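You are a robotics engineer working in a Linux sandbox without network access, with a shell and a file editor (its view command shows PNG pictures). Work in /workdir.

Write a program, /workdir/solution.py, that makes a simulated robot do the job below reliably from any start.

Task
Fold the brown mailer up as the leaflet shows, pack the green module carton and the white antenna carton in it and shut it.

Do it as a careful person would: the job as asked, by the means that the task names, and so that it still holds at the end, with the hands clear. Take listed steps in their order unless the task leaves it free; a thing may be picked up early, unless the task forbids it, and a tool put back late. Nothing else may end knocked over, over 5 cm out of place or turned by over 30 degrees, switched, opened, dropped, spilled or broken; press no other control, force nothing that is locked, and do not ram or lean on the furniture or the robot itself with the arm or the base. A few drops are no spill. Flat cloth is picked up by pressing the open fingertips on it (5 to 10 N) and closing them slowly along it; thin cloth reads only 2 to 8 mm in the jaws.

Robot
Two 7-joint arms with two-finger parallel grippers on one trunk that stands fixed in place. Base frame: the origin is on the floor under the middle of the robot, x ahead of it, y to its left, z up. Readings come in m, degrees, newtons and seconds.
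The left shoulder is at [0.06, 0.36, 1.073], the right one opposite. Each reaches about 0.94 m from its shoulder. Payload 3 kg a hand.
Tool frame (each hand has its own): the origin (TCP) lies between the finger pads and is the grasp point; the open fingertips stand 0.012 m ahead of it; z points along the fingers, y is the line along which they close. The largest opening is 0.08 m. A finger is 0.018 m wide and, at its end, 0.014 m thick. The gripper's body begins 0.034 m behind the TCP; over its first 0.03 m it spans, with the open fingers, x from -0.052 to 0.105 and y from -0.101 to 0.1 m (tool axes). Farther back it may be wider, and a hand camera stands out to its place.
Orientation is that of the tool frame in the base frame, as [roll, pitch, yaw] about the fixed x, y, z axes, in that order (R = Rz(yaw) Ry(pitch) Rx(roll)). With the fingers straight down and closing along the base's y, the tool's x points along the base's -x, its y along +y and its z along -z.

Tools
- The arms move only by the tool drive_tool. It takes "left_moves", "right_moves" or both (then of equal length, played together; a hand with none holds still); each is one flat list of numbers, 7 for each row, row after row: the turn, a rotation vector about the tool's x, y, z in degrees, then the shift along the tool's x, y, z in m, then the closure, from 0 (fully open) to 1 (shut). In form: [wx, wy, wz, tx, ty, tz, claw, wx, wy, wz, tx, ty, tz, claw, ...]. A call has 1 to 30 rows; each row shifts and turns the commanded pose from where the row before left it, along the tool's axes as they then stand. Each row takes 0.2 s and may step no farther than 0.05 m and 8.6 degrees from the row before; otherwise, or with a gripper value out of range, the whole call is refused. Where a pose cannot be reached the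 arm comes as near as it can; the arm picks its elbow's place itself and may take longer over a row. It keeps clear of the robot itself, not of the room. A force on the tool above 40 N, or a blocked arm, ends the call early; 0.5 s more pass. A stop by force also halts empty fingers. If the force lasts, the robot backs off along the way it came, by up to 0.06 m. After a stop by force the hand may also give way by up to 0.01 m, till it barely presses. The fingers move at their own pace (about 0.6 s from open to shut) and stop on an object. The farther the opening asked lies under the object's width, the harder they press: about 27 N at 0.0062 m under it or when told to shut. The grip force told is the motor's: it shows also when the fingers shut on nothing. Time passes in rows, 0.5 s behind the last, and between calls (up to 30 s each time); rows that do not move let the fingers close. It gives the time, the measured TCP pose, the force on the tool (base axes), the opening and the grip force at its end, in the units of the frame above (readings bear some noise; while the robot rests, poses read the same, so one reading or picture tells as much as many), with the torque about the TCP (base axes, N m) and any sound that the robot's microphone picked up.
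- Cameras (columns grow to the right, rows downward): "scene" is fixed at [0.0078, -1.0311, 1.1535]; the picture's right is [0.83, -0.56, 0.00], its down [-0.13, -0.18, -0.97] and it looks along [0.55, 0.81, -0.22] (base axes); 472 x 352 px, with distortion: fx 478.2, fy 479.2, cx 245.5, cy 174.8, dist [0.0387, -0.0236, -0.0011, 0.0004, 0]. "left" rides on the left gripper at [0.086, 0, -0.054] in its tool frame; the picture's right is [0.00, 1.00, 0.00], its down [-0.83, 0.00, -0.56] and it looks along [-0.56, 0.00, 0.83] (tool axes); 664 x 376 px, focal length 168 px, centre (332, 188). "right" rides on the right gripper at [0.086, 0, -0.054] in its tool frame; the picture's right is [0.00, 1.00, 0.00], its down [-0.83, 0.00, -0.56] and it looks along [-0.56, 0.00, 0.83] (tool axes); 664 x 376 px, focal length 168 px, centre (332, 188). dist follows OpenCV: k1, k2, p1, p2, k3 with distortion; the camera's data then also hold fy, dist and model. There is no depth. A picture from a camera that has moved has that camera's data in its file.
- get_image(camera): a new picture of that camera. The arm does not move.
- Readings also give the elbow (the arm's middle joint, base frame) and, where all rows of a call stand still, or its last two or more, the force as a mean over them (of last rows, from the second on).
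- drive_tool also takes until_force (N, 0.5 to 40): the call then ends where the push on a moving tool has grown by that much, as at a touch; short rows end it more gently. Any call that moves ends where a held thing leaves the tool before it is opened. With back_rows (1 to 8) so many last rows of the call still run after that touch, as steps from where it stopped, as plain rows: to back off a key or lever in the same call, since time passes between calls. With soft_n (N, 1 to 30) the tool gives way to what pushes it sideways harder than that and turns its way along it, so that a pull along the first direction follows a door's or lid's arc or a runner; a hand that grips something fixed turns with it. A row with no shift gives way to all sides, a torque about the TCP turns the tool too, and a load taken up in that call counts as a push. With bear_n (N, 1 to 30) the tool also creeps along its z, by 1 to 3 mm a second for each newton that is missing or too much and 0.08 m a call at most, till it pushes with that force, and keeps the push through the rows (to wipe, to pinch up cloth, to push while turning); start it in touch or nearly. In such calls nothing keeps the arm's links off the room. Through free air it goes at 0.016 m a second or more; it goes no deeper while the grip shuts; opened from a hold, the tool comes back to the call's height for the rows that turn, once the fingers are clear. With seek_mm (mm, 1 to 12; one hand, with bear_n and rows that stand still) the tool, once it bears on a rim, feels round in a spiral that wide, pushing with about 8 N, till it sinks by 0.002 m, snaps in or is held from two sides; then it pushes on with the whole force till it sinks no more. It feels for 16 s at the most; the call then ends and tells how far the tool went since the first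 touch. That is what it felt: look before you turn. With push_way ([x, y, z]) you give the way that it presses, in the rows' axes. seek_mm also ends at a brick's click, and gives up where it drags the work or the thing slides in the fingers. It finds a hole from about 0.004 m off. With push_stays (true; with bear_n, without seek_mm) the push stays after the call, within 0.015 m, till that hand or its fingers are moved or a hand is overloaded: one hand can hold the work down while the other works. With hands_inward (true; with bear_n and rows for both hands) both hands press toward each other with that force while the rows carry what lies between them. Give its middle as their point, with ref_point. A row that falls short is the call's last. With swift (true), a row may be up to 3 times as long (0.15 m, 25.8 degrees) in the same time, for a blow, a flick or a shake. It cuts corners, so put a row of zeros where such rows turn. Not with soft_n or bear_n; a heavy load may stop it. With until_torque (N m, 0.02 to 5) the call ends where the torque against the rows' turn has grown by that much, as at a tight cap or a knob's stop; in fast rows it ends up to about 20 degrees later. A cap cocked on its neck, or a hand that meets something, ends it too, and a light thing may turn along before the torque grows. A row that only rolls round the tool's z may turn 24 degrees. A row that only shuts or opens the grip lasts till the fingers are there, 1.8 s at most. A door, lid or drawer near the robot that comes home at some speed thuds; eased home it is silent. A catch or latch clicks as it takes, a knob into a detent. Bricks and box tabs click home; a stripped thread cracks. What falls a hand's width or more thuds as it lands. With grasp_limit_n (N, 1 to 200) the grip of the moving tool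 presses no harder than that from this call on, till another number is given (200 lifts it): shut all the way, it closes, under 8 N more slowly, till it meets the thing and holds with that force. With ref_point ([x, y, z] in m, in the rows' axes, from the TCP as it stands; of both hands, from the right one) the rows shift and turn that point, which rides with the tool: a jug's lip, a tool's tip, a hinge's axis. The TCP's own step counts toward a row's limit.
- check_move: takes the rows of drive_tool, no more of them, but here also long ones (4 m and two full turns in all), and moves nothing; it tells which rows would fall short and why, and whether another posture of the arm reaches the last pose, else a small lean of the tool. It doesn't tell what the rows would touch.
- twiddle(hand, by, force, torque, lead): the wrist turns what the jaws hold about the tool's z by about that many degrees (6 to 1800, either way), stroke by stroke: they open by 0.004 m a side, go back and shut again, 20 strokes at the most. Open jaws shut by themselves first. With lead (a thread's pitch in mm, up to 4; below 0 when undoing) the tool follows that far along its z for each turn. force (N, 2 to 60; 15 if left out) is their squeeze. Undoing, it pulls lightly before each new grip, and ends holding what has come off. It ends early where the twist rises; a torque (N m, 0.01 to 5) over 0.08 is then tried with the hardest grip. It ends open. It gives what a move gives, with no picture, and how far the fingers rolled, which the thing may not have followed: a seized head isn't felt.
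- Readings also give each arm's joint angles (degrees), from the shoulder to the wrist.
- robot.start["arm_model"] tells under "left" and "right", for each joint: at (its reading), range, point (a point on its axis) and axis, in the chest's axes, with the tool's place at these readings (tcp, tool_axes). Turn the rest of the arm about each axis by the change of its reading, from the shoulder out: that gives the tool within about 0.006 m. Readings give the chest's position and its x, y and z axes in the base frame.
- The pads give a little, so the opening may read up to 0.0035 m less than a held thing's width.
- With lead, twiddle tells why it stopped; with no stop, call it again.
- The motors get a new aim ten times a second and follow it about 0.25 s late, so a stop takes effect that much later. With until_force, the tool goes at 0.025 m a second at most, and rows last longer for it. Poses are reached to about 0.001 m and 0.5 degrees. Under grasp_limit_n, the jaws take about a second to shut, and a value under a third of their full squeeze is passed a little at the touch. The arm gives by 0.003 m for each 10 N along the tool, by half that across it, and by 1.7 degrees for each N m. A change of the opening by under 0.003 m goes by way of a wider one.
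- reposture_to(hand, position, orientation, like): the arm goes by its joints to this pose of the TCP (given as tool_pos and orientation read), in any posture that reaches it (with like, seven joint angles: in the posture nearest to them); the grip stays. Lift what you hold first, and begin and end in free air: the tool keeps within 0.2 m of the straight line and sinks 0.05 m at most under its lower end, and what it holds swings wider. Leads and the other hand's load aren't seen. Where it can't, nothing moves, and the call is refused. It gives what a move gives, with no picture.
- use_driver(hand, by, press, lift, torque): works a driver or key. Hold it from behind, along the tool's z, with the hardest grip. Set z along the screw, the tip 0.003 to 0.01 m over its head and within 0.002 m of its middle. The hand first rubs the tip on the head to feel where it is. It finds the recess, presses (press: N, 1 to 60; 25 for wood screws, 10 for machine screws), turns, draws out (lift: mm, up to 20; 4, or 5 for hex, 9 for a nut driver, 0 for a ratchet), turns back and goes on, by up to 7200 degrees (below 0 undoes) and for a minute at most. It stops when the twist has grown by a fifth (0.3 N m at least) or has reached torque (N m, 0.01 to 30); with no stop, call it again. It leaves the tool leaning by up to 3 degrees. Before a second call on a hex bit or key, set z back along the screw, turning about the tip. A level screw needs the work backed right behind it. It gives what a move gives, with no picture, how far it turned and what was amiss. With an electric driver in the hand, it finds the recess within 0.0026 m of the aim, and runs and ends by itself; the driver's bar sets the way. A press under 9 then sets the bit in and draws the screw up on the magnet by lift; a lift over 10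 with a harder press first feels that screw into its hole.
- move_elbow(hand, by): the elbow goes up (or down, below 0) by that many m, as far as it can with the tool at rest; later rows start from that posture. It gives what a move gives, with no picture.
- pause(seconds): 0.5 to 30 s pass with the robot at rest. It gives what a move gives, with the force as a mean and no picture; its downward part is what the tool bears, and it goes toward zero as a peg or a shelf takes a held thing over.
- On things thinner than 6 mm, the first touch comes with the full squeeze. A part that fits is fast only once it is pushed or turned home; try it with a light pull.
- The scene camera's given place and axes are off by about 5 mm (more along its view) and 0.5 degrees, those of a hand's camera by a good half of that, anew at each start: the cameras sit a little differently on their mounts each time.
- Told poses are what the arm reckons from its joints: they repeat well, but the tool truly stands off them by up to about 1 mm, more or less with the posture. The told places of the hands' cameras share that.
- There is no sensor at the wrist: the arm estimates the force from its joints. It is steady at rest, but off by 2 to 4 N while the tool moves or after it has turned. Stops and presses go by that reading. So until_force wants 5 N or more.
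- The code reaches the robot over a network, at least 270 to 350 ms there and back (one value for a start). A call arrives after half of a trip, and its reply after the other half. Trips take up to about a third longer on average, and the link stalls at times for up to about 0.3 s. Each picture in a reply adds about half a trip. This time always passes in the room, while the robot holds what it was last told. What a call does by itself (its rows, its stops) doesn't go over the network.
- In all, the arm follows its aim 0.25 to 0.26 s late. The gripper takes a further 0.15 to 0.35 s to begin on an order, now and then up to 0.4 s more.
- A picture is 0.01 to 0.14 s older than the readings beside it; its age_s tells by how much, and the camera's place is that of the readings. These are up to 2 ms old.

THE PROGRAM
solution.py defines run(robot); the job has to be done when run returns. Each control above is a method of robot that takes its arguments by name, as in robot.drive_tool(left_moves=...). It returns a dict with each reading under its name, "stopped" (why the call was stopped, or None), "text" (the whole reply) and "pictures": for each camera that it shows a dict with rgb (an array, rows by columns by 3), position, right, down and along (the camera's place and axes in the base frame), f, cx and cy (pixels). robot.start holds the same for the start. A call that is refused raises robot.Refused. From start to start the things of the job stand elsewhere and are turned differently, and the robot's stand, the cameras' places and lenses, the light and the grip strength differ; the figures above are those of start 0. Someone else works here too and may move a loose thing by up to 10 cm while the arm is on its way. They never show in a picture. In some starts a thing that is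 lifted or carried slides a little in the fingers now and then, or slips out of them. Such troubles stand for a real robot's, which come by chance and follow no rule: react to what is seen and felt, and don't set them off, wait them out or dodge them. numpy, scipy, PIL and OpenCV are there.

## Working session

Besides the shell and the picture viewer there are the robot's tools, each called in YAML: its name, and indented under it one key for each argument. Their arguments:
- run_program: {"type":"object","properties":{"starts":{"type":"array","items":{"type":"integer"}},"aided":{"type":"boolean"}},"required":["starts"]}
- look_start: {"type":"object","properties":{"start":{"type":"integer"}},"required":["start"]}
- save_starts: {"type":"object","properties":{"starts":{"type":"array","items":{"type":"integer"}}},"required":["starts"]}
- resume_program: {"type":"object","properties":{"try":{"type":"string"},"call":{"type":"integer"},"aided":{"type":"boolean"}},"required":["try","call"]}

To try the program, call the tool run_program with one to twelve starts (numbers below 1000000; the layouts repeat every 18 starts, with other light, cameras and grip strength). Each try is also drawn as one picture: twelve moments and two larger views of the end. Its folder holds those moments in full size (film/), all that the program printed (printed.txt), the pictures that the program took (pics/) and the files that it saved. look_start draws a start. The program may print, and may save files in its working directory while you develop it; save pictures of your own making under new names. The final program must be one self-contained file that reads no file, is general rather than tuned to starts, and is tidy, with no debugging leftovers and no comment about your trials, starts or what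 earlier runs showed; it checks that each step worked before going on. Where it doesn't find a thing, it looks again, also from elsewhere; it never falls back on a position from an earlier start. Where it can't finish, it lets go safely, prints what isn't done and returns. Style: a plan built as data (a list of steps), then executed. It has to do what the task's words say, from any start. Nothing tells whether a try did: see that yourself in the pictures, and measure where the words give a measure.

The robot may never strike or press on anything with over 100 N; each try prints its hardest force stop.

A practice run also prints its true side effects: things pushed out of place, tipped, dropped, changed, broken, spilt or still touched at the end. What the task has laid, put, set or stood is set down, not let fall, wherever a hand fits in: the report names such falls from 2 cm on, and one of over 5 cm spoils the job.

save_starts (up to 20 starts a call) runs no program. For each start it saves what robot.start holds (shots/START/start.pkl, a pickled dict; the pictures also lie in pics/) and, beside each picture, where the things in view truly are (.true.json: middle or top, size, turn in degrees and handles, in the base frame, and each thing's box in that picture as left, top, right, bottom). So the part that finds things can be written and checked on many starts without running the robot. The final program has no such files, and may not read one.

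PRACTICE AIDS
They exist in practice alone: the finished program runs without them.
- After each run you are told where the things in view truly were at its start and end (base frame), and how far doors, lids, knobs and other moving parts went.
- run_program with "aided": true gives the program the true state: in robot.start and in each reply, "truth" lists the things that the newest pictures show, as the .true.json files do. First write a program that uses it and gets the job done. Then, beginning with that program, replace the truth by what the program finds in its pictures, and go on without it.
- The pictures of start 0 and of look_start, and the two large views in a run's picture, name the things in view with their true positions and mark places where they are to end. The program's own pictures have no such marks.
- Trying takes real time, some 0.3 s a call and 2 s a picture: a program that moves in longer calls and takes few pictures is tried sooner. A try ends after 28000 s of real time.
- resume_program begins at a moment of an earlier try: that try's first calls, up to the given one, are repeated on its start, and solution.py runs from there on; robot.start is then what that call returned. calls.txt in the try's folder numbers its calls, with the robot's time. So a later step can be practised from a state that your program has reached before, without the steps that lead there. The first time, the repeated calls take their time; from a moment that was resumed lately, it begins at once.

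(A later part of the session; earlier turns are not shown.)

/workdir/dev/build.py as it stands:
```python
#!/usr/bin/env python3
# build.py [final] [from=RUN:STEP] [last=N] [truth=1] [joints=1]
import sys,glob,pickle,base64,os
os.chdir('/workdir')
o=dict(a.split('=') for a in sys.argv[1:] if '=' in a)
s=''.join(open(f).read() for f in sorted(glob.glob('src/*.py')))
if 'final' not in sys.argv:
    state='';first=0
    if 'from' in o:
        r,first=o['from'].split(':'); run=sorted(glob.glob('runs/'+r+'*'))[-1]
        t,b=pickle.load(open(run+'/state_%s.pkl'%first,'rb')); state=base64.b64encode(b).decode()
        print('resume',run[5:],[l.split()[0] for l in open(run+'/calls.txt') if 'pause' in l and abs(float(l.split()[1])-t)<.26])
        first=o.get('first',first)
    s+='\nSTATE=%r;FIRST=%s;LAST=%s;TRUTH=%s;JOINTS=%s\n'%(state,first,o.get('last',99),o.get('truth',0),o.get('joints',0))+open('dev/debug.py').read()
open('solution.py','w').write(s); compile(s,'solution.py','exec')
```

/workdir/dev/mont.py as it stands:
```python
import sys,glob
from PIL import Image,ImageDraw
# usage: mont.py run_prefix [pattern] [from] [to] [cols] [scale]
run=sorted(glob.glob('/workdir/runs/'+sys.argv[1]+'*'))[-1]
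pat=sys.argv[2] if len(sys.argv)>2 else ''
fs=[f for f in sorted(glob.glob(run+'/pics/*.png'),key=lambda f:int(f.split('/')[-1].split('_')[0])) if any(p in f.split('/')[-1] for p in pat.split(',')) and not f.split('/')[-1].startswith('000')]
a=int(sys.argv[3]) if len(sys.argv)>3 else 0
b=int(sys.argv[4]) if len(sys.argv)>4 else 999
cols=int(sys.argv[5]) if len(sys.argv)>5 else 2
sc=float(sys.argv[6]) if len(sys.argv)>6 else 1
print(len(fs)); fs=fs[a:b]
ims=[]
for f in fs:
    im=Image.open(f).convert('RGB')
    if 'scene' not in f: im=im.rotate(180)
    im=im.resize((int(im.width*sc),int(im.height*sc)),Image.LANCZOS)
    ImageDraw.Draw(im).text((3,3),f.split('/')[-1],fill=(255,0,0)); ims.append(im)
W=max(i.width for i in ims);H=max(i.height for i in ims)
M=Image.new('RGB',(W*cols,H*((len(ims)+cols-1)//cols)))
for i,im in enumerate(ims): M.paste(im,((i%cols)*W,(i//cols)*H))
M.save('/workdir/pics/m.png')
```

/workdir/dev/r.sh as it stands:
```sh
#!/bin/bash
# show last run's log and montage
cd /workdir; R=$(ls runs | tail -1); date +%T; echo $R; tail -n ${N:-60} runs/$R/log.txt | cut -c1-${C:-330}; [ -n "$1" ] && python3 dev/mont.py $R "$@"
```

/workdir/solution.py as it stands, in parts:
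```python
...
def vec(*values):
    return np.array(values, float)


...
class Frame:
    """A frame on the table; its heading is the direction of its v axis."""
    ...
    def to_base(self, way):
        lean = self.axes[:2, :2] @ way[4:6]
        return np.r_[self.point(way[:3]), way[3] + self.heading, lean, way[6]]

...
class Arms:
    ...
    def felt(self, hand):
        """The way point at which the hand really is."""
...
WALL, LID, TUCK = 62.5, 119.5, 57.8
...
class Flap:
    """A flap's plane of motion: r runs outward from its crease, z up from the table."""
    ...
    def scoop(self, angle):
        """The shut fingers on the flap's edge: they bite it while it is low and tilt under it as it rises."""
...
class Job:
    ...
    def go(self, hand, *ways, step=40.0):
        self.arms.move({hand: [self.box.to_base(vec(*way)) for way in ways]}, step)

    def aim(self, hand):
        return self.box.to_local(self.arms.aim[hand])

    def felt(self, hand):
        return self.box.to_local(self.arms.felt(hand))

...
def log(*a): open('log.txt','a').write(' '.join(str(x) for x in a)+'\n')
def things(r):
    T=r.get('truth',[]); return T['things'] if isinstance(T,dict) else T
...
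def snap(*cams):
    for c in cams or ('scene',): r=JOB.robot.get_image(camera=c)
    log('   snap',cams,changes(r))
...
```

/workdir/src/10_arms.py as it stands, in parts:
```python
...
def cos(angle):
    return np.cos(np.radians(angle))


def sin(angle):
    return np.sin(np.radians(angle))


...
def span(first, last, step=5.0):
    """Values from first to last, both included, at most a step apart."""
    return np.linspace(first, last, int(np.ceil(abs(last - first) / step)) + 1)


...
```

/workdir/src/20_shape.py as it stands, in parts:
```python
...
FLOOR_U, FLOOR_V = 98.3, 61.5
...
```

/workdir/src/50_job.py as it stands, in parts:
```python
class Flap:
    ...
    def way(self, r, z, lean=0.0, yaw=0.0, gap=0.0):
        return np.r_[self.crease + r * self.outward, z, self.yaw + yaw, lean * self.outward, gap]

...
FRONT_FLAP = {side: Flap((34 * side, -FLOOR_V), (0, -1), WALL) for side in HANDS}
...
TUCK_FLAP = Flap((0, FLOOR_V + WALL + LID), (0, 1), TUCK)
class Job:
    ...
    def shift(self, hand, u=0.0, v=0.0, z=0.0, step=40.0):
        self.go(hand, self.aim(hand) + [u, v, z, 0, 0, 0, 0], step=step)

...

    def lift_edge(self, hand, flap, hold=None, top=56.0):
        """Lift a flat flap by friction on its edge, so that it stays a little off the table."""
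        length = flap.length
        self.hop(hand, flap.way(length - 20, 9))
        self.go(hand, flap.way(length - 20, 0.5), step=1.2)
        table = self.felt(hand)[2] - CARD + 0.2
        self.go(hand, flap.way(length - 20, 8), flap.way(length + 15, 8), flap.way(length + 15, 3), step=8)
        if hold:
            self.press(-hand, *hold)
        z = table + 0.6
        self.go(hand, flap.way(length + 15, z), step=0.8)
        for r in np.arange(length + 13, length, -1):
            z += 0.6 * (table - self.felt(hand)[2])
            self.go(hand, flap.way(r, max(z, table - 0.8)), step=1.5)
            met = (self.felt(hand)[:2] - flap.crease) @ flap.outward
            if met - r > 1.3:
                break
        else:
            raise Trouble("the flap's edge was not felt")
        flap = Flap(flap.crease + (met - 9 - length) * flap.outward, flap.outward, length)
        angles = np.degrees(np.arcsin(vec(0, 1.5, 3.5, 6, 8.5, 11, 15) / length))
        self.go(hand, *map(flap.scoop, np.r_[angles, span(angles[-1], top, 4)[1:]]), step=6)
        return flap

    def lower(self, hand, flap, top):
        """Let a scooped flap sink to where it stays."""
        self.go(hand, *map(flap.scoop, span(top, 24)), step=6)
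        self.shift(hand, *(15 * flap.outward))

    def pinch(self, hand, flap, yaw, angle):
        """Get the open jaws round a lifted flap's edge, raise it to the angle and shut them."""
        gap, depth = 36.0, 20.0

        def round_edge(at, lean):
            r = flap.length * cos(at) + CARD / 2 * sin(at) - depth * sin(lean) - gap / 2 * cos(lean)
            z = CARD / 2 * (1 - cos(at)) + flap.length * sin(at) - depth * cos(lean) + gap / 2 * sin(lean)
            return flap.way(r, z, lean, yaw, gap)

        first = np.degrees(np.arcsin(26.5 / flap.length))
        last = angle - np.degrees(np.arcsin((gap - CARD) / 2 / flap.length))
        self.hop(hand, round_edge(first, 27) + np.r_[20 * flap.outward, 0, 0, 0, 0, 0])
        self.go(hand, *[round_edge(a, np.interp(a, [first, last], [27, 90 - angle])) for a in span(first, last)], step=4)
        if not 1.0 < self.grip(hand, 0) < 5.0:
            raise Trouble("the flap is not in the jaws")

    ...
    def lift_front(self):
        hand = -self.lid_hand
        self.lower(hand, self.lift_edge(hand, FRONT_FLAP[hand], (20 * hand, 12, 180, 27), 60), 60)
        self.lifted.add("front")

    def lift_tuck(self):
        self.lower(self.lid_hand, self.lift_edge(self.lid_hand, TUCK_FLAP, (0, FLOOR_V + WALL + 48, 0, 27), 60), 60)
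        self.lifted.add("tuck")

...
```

```bash
cd /workdir && N=90 C=250 dev/r.sh scene 0 9 2
```

```text
01:38:57
024_start0
STEP 1 lay the blank sideways () 11.5
15.7 R 34 -104 9 0 0 0 0 | G=(665,307,749,-151,0) W=(760,-343,749,175,0) box=(443,50,741,13,0)
18.1 R 34 -104 1 0 0 0 0 err [ 0.3 -0.5  2.8] | 
20.4 R 34 -139 3 0 0 0 0 | 
24.6 L 20 12 17 -180 0 27 0 err [ 1.3 -0.1  0. ] | 
26.6 L 20 12 0 -180 0 27 0 err [ 0.8 -0.6  7.3] | 
28.0 R 34 -139 1 0 0 0 0 | 
29.2 R 34 -137 1 0 0 0 0 | 
30.3 R 34 -136 1 0 0 0 0 | 
31.3 R 34 -135 1 0 0 0 0 | 
32.3 R 34 -134 1 0 0 0 0 | 
33.3 R 34 -133 1 0 0 0 0 | 
34.3 R 34 -132 1 0 0 0 0 err [-0.3 -1.4  0.1] | 
39.8 R 34 -99 44 0 0 -28 0 err [ 0.1 -1.3 -0.8] | 
42.4 R 34 -124 15 0 0 -28 0 | 
43.4 R 34 -139 15 0 0 -28 0 | 
47.8 R 34 -114 17 90 0 -27 36 | box=(445,50,741,14,0)
51.6 R 34 -80 37 90 0 -28 36 | 
53.2 R 34 -80 37 90 0 -28 0 | 
FAIL Trouble('the flap is not in the jaws') [[29, 36, 5, 116, 22, 49, -151], [106, 39, -54, 149, -33, -17, -6]]
   snap ('left', 'right', 'scene') 
1
```

```bash
cd /workdir && grep " 34.3 " runs/024_start0/calls.txt; dev/build.py from=018:1 && cat >> solution.py <<'E'
def run(robot):
    global JOB
    JOB=j=Job(robot); j.box=Frame(443,50,13.4)
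    j.arms.aim[1]=j.box.to_base(vec(34,-132,0.6,0,0,0,0))
    f=Flap((34,-61.9),(0,-1),WALL)
    for z in (0,1.5,3.5,6,8.5,11,15,20):
        j.go(1,f.scoop(np.degrees(np.arcsin(z/62.5)))); log('>',z,[t['now'] for t in things(j.arms.reading) if t['name'].endswith('front wall')],j.felt(1)-j.aim(1),j.arms.reading['right_force'])
        if z in (3.5,8.5): snap('right','scene')
E
```

```text
21 34.3 s drive_tool
resume 018_start0 ['7']
```

resume_program:
  try: "024_start0"
  call: 21
  aided: true

```text
start 0: the program ran to its end; ended at 47 s after 13 calls; force stops 0; side effects: trial box is still touched; picture: runs/025_start0/film.png
truly, at the start (base frame, m): brown mailer middle [0.443, 0.05, 0.741], turned -77.0 degrees; green module carton middle [0.665, 0.307, 0.749], turned -151.0 degrees; brown mailer inside top [0.447, 0.051, 0.743], turned -77.0 degrees; white antenna carton middle [0.76, -0.343, 0.749], turned 175.0 degrees; brown mailer left lid wing middle [0.597, 0.201, 0.741], turned to 0.0 degrees (shut 90.0, open 0.0); brown mailer left back ear middle [0.503, 0.19, 0.741], turned to 0.0 degrees (shut 90.0, open 0.0); green test plug middle [0.609, -0.61, 0.746], turned 90.0 degrees; green test plug middle [0.609, -0.57, 0.746], turned 90.0 degrees; brown mailer lid middle [0.622, 0.093, 0.741], turned to -0.0 degrees (shut 90.0, open 0.0); brown mailer back wall middle [0.533, 0.072, 0.741], turned to -0.0 degrees (shut 90.0, open 0.0); brown mailer left outer wall middle [0.413, 0.176, 0.741], turned to 0.0 degrees (shut 90.0, open 0.0); yellow test plug middle [0.609, -0.55, 0.746], turned 90.0 degrees; brown mailer left wall top middle [0.404, 0.21, 0.741], turned to 0.0 degrees (shut 90.0, open 0.0); brown mailer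 left inner wall middle [0.396, 0.244, 0.741], turned to 0.0 degrees (shut 90.0, open 0.0); brown mailer tuck flap middle [0.708, 0.113, 0.741], turned to -0.0 degrees (shut 90.0, open 0.0); yellow test plug middle [0.609, -0.51, 0.746], turned 90.0 degrees
truly, at the end (base frame, m): brown mailer middle [0.445, 0.05, 0.741], turned -76.0 degrees; green module carton middle [0.665, 0.307, 0.749], turned -151.0 degrees; brown mailer inside top [0.449, 0.051, 0.743], turned -76.0 degrees; white antenna carton middle [0.76, -0.343, 0.749], turned 175.0 degrees; brown mailer front wall middle [0.355, 0.028, 0.742], turned to 1.2 degrees (shut 90.0, open 0.0); brown mailer back wall middle [0.535, 0.072, 0.741], turned to 0.0 degrees (shut 90.0, open 0.0); brown mailer right front ear middle [0.384, -0.091, 0.742], turned to 0.0 degrees (shut 90.0, open 0.0); brown mailer right outer wall middle [0.475, -0.077, 0.742], turned to 0.0 degrees (shut 90.0, open 0.0); brown mailer right back ear middle [0.563, -0.048, 0.742], turned to 0.0 degrees (shut 90.0, open 0.0); brown mailer right wall top middle [0.484, -0.111, 0.742], turned to -0.0 degrees (shut 90.0, open 0.0); brown mailer left outer wall middle [0.414, 0.176, 0.742], turned to 0.0 degrees (shut 90.0, open 0.0); brown mailer left front ear middle [0.327, 0.147, 0.742], turned to 0.0 degrees (shut 90.0, open 0.0); brown mailer left back ear middle [0.505, 0.19, 0.742], turned to 0.0 degrees (shut 90.0, open 0.0); brown mailer lid middle [0.624, 0.093, 0.742], turned to -0.0 degrees (shut 90.0, open 0.0); brown mailer right inner wall middle [0.492, -0.144, 0.742], turned to -0.0 degrees (shut 90.0, open 0.0); brown mailer left wall top middle [0.406, 0.21, 0.742], turned to -0.0 degrees (shut 90.0, open 0.0)
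truly, parts that move: brown mailer left lid wing turns from 90 (shut) to 0 (open) degrees: 0 at the start, 0 to 0 on the way, 0 at the end; brown mailer left back ear turns from 90 (shut) to 0 (open) degrees: 0 at the start, 0 to 0 on the way, 0 at the end; brown mailer lid turns from 90 (shut) to 0 (open) degrees: -0 at the start, -0 to -0 on the way, -0 at the end; brown mailer back wall turns from 90 (shut) to 0 (open) degrees: -0 at the start, -0 to -0 on the way, 0 at the end; brown mailer left outer wall turns from 90 (shut) to 0 (open) degrees: 0 at the start, 0 to 0 on the way, 0 at the end; brown mailer left wall top turns from 90 (shut) to 0 (open) degrees: 0 at the start, 0 to 0 on the way, -0 at the end; brown mailer left inner wall turns from 90 (shut) to 0 (open) degrees: 0 at the start, 0 to 0 on the way, -0 at the end; brown mailer tuck flap turns from 90 (shut) to 0 (open) degrees: -0 at the start, -0 to -0 on the way, -0 at the end
```

```bash
cd /workdir && N=90 C=250 dev/r.sh right 0 9 2 | grep '^>'
```

```text
> 0 [0.0] [-0.5 -3.3  0.3  0.1 -0.   0.2  0. ] [-6.2, -5.7, 1.9]
> 1.5 [0.7] [-0.5 -3.2 -0.3  0.2 -0.1  0.1  0. ] [-7.7, -5.3, 1.6]
> 3.5 [1.9] [-0.3 -2.8 -0.5  0.2  0.1  0.4  0. ] [-6.5, -4.3, -2.4]
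> 6 [3.6] [-0.4 -2.5 -0.6  0.1  0.   0.1  0. ] [-3.6, -4.1, -1.4]
> 8.5 [1.2] [-0.1 -0.9 -0.7  0.2 -0.1  0.2  0. ] [1.9, -3.6, -1.6]
> 11 [1.2] [-0.1 -0.6 -0.7 -0.  -0.1  0.2  0. ] [2.1, -2.3, -2.1]
> 15 [1.2] [ 0.  -0.3 -0.6  0.1 -0.2  0.1  0. ] [-0.3, -3.9, -2.2]
> 20 [1.2] [-0.3 -1.1 -0.3  0.1 -0.2  0.1  0. ] [1.2, -3.9, -2.9]
```

```bash
cd /workdir && python3 - <<'E'
f='src/50_job.py'; s=open(f).read()
a=s.index("        flap = Flap(flap.crease + (met"); b=s.index("    def pinch")
s=s[:a]+'''        angles = np.r_[0, span(3, top, 8)]
        radii = length - np.interp(angles, [0, 10, 30, 50], [4, 6, 6, 5])
        self.go(hand, *[flap.way(met - length + r * cos(a), table + r * sin(a)) for a, r in zip(angles, radii)], step=20)
        self.shift(hand, *(length * 0.7 * flap.outward), step=8)

'''+s[b:]
s=s.replace("self.lower(hand, self.lift_edge(hand, FRONT_FLAP[hand], (20 * hand, 12, 180, 27), 60), 60)","self.lift_edge(hand, FRONT_FLAP[hand], (24 * hand, 20, 180, 27))")
s=s.replace("self.lower(self.lid_hand, self.lift_edge(self.lid_hand, TUCK_FLAP, (0, FLOOR_V + WALL + 48, 0, 27), 60), 60)","self.lift_edge(self.lid_hand, TUCK_FLAP, (0, FLOOR_V + WALL + 40, 0, 27))")
s=s.replace("top=56.0","top=52.0").replace("z=-17.5","z=-18.5")
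open(f,'w').write(s)
E
dev/build.py from=018:1 joints=1
```

```text
resume 018_start0 ['7']
```

resume_program:
  try: "018_start0"
  call: 7
  aided: true

```text
start 0: the program ran to its end; ended at 66 s after 28 calls; force stops 0; side effects: none; picture: runs/026_start0/film.png
truly, at the start (base frame, m): brown mailer middle [0.443, 0.05, 0.741], turned -77.0 degrees; green module carton middle [0.665, 0.307, 0.749], turned -151.0 degrees; brown mailer inside top [0.447, 0.051, 0.743], turned -77.0 degrees; white antenna carton middle [0.76, -0.343, 0.749], turned 175.0 degrees; brown mailer left lid wing middle [0.597, 0.201, 0.741], turned to 0.0 degrees (shut 90.0, open 0.0); brown mailer left back ear middle [0.503, 0.19, 0.741], turned to 0.0 degrees (shut 90.0, open 0.0); green test plug middle [0.609, -0.61, 0.746], turned 90.0 degrees; green test plug middle [0.609, -0.57, 0.746], turned 90.0 degrees; brown mailer lid middle [0.622, 0.093, 0.741], turned to -0.0 degrees (shut 90.0, open 0.0); brown mailer back wall middle [0.533, 0.072, 0.741], turned to -0.0 degrees (shut 90.0, open 0.0); brown mailer left outer wall middle [0.413, 0.176, 0.741], turned to 0.0 degrees (shut 90.0, open 0.0); yellow test plug middle [0.609, -0.55, 0.746], turned 90.0 degrees; brown mailer left wall top middle [0.404, 0.21, 0.741], turned to 0.0 degrees (shut 90.0, open 0.0); brown mailer left inner wall middle [0.396, 0.244, 0.741], turned to 0.0 degrees (shut 90.0, open 0.0); brown mailer tuck flap middle [0.708, 0.113, 0.741], turned to -0.0 degrees (shut 90.0, open 0.0); yellow test plug middle [0.609, -0.51, 0.746], turned 90.0 degrees
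truly, at the end (base frame, m): brown mailer middle [0.472, -0.04, 0.742], turned 0.0 degrees; green module carton middle [0.665, 0.307, 0.749], turned -151.0 degrees; brown mailer inside top [0.472, -0.036, 0.743], turned 0.0 degrees; white antenna carton middle [0.76, -0.343, 0.749], turned 175.0 degrees; brown mailer front wall middle [0.472, -0.128, 0.759], turned to 33.3 degrees (shut 90.0, open 0.0); brown mailer right front ear middle [0.594, -0.127, 0.758], turned to 0.0 degrees (shut 90.0, open 0.0); brown mailer left front ear middle [0.349, -0.128, 0.758], turned to 0.0 degrees (shut 90.0, open 0.0); brown mailer right outer wall middle [0.602, -0.04, 0.742], turned to 0.0 degrees (shut 90.0, open 0.0); brown mailer right wall top middle [0.636, -0.04, 0.742], turned to -0.0 degrees (shut 90.0, open 0.0); brown mailer tuck flap middle [0.47, 0.232, 0.742], turned to 0.0 degrees (shut 90.0, open 0.0); brown mailer left outer wall middle [0.342, -0.041, 0.742], turned to 0.0 degrees (shut 90.0, open 0.0); brown mailer right inner wall middle [0.671, -0.04, 0.742], turned to -0.0 degrees (shut 90.0, open 0.0); brown mailer back wall middle [0.471, 0.053, 0.741], turned to -0.0 degrees (shut 90.0, open 0.0); brown mailer left wall top middle [0.307, -0.041, 0.742], turned to -0.0 degrees (shut 90.0, open 0.0); brown mailer right back ear middle [0.594, 0.052, 0.742], turned to 0.4 degrees (shut 90.0, open 0.0); brown mailer lid middle [0.471, 0.144, 0.742], turned to 0.2 degrees (shut 90.0, open 0.0)
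truly, parts that move: brown mailer left lid wing turns from 90 (shut) to 0 (open) degrees: 0 at the start, 0 to 0 on the way, 0 at the end; brown mailer left back ear turns from 90 (shut) to 0 (open) degrees: 0 at the start, 0 to 0.1 on the way, 0.1 at the end; brown mailer lid turns from 90 (shut) to 0 (open) degrees: -0 at the start, -0.1 to 0.2 on the way, 0.2 at the end; brown mailer back wall turns from 90 (shut) to 0 (open) degrees: -0 at the start, -0 to 0.6 on the way, -0 at the end; brown mailer left outer wall turns from 90 (shut) to 0 (open) degrees: 0 at the start, 0 to 0 on the way, 0 at the end; brown mailer left wall top turns from 90 (shut) to 0 (open) degrees: 0 at the start, 0 to 0 on the way, -0 at the end; brown mailer left inner wall turns from 90 (shut) to 0 (open) degrees: 0 at the start, 0 to 0 on the way, -0 at the end; brown mailer tuck flap turns from 90 (shut) to 0 (open) degrees: -0 at the start, -0 to -0 on the way, 0 at the end
```

```bash
cd /workdir && N=90 C=250 dev/r.sh scene 0 9 2
```

```text
01:43:33
026_start0
STEP 1 lay the blank sideways () 11.5
15.7 R 34 -104 9 0 0 0 0 [18, 29, 26, 140, -42, 18, 68] | G=(665,307,749,-151,0) W=(760,-343,749,175,0) box=(443,50,741,13,0)
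18.1 R 34 -104 1 0 0 0 0 err [ 0.3 -0.4  2.8] [19, 30, 24, 140, -43, 17, 69] | 
20.3 R 34 -139 3 0 0 0 0 [22, 27, 23, 145, -45, 14, 74] | 
24.5 L 24 20 17 -180 0 27 0 [30, 36, 4, 115, 22, 51, -150] | 
26.7 L 24 20 -1 -180 0 27 0 err [ 0.4 -0.   8.3] [29, 37, 4, 114, 22, 50, -151] | 
28.1 R 34 -139 1 0 0 0 0 [22, 27, 22, 144, -46, 14, 74] | 
29.3 R 34 -137 1 0 0 0 0 err [-0.1 -1.2  0.3] [22, 28, 22, 144, -46, 14, 74] | 
30.3 R 34 -136 0 0 0 0 0 [22, 28, 22, 144, -46, 14, 74] | 
31.3 R 34 -135 1 0 0 0 0 [22, 28, 22, 144, -46, 14, 74] | 
32.3 R 34 -134 1 0 0 0 0 [22, 28, 22, 144, -45, 14, 73] | 
33.3 R 34 -133 1 0 0 0 0 [22, 28, 22, 144, -45, 14, 73] | 
34.3 R 34 -132 1 0 0 0 0 err [-0.3 -1.5 -0.4] [22, 28, 22, 144, -45, 14, 73] | 
36.9 R 34 -106 46 0 0 0 0 err [ 0.  -4.8  1.7] [12, 22, 33, 144, -34, 21, 62] | box=(445,50,741,14,0) fw=47
39.0 R 34 -150 46 0 0 0 0 [15, 19, 32, 150, -35, 17, 66] | fw=19
43.8 R 34 -114 17 90 0 -27 36 [11, 29, 36, 142, -112, 31, 46] | 
47.6 R 34 -80 37 90 0 -28 36 err [-0.6 -2.1 -0.4] w37.0 [10, 27, 35, 140, -108, 28, 39] | fw=43
49.0 R 34 -80 37 90 0 -28 0 err [-0.7 -0.9  1.3] w2.8 [10, 26, 36, 140, -109, 28, 40] | fw=60
53.2 L -242 65 200 -103 -19 5 80 [15, -15, -13, 156, 26, 41, -107] | 
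59.6 R 194 17 40 167 27 -6 0 w2.8 [-13, 47, 29, 106, -165, -28, -6] | box=(472,-52,742,90,1)
60.6 R 34 -80 38 90 0 -28 0 w2.8 [-13, 47, 29, 106, -165, -28, -6] | 
62.4 R 34 -80 38 90 0 -28 60 [-13, 47, 29, 107, -165, -27, -6] | box=(472,-40,742,90,0) fw=33
63.8 R 34 -101 77 90 0 -28 60 [-10, 39, 21, 111, -151, -32, -19] | 
64.8 R -20 -245 200 0 0 -20 80 err [ 52.9 144.3 -98.5  89.9  -0.6  -8.2] w59.6 [-18, 38, 32, 110, -163, -33, -6] | 
FAIL Trouble('right hand out of reach, approached as far as the arm can: row 1 (row 1: joint 5, 6 at its end (1 is at the shoulder); short by 0.008 m and 0.0 degrees)') [[16, -15, -13, 156, 26, 41, -107], [-18, 38, 32, 110, -163, -33, -6]]
   snap ('left', 'right', 'scene') 
1
```

```bash
cd /workdir; ls; cat src/10_arms.py; cat src/20_shape.py
```

```text
dev
pics
runs
shots
solution.py
src
start0
summ.py
"""Fold the brown mailer, pack the two cartons and shut it.

Lengths are in mm and angles in degrees. The box frame has its origin on the table under
the middle of the mailer's floor, u to the right, v toward the lid and z up. A hand is +1
(right) or -1 (left). A way point is [x, y, z, yaw, lean x, lean y, opening]: the middle
between the fingertips, the turn about the fingers (at 0 the hand's camera is on the side of
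the robot or of the box's front), the lean of the hand from upright, and the jaws' opening.
"""
import cv2
import numpy as np
from scipy import ndimage, optimize
from scipy.spatial.transform import Rotation

HANDS = {1: "right", -1: "left"}
RIGHT, LEFT = 1, -1
TABLE = 740.0
TIP = 12.0
DOWN = np.diag([-1.0, 1.0, -1.0])


class Trouble(Exception):
    """A step did not work."""


def cos(angle):
    return np.cos(np.radians(angle))


def sin(angle):
    return np.sin(np.radians(angle))


def vec(*values):
    return np.array(values, float)


def wrap(angle, about=0.0, period=360.0):
    return (angle - about + period / 2) % period - period / 2 + about


def turn(*rotation_vector):
    return Rotation.from_rotvec(vec(*rotation_vector), degrees=True).as_matrix()


def span(first, last, step=5.0):
    """Values from first to last, both included, at most a step apart."""
    return np.linspace(first, last, int(np.ceil(abs(last - first) / step)) + 1)


def tool_axes(way):
    return turn(-way[5], way[4], 0) @ turn(0, 0, way[3]) @ DOWN


def mirrored(side, way):
    return vec(*way) * [side, 1, 1, side, side, 1, 1]


class Frame:
    """A frame on the table; its heading is the direction of its v axis."""

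    def __init__(self, x, y, heading):
        self.origin = vec(x, y, TABLE)
        self.heading = heading
        self.axes = turn(0, 0, heading - 90)

    def point(self, points):
        return self.origin + np.asarray(points, float) @ self.axes.T

    def to_base(self, way):
        lean = self.axes[:2, :2] @ way[4:6]
        return np.r_[self.point(way[:3]), way[3] + self.heading, lean, way[6]]

    def to_local(self, way):
        lean = way[4:6] @ self.axes[:2, :2]
        return np.r_[(way[:3] - self.origin) @ self.axes, way[3] - self.heading, lean, way[6]]


class Arms:
    """Drives the hands through way points of the base frame."""

    def __init__(self, robot):
        self.robot = robot
        self.reading = robot.pause(seconds=0.5)
        self.aim = {hand: self.felt(hand) for hand in HANDS}

    def felt(self, hand):
        """The way point at which the hand really is."""
        name = HANDS[hand]
        axes = Rotation.from_euler("xyz", self.reading[name + "_orientation"], degrees=True).as_matrix()
        slant = np.hypot(*axes[:2, 2])
        lean = -axes[:2, 2] / max(slant, 1e-9) * np.degrees(np.arctan2(slant, -axes[2, 2]))
        upright = turn(-lean[1], lean[0], 0).T @ axes @ DOWN
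        yaw = wrap(np.degrees(np.arctan2(upright[1, 0], upright[0, 0])), 80 * hand)
        tip = 1000 * vec(*self.reading[name + "_tool_pos"]) + TIP * axes[:, 2]
        return np.r_[tip, yaw, lean, 1000 * self.reading[name + "_grip_width"]]

    @staticmethod
    def row(first, second):
        a, b = tool_axes(first), tool_axes(second)
        shift = second[:3] - TIP * b[:, 2] - first[:3] + TIP * a[:, 2]
        rotation = Rotation.from_matrix(a.T @ b).as_rotvec(degrees=True)
        return [*rotation, *(a.T @ shift / 1000), np.clip(1 - second[6] / 80, 0, 1)]

    def move(self, paths, step=40.0):
        """Play equally long lists of way points, one for each hand that moves."""
        dense = {hand: [self.aim[hand]] for hand in paths}
        for ways in zip(*paths.values()):
            legs = {}
            for hand, way in zip(paths, ways):
                legs[hand] = np.r_[way[:3], wrap(way[3], 80 * hand), way[4:]] - dense[hand][-1]
            count = int(np.ceil(max(
                max(np.linalg.norm(leg[:3]) / step, (abs(leg[3]) + np.hypot(*leg[4:6])) / 8, 0.5)
                for leg in legs.values())))
            for hand, leg in legs.items():
                dense[hand] += list(dense[hand][-1] + np.outer(np.arange(1, count + 1) / count, leg))
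        total = len(next(iter(dense.values()))) - 1
        for first in range(0, total, 30):
            self.drive({hand: ways[first:first + 31] for hand, ways in dense.items()})

    def drive(self, paths):
        moves = {HANDS[hand] + "_moves": [float(x) for a, b in zip(ways, ways[1:]) for x in self.row(a, b)]
                 for hand, ways in paths.items()}
        self.reading = self.robot.drive_tool(**moves)
        for hand, ways in paths.items():
            self.aim[hand] = ways[-1]
        reasons = [line for line in self.reading["text"].split("\n") if "out of reach" in line]
        if self.reading["stopped"]:
            reasons.append(self.reading["stopped"])
        if any(np.linalg.norm((self.felt(hand) - self.aim[hand])[:6]) > 14 for hand in paths):
            reasons.append("a hand was held back")
        if reasons:
            self.aim = {hand: np.r_[self.felt(hand)[:6], self.aim[hand][6]] for hand in HANDS}
            raise Trouble(reasons[0])


# The mailer's creases and edges when it lies flat.
CARD = 3.0
FLOOR_U, FLOOR_V = 98.3, 61.5
WALL, LID, TUCK = 62.5, 119.5, 57.8
EAR_U, EAR = 94.5, 57.0
WING_U, WING = 87.0, 56.0
OUTER, RIDGE, INNER = 63.2, 7.0, 59.0
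SIDE = OUTER + RIDGE + INNER
BLANK_MIDDLE, BLANK_RADIUS = 55.0, 257.0
```

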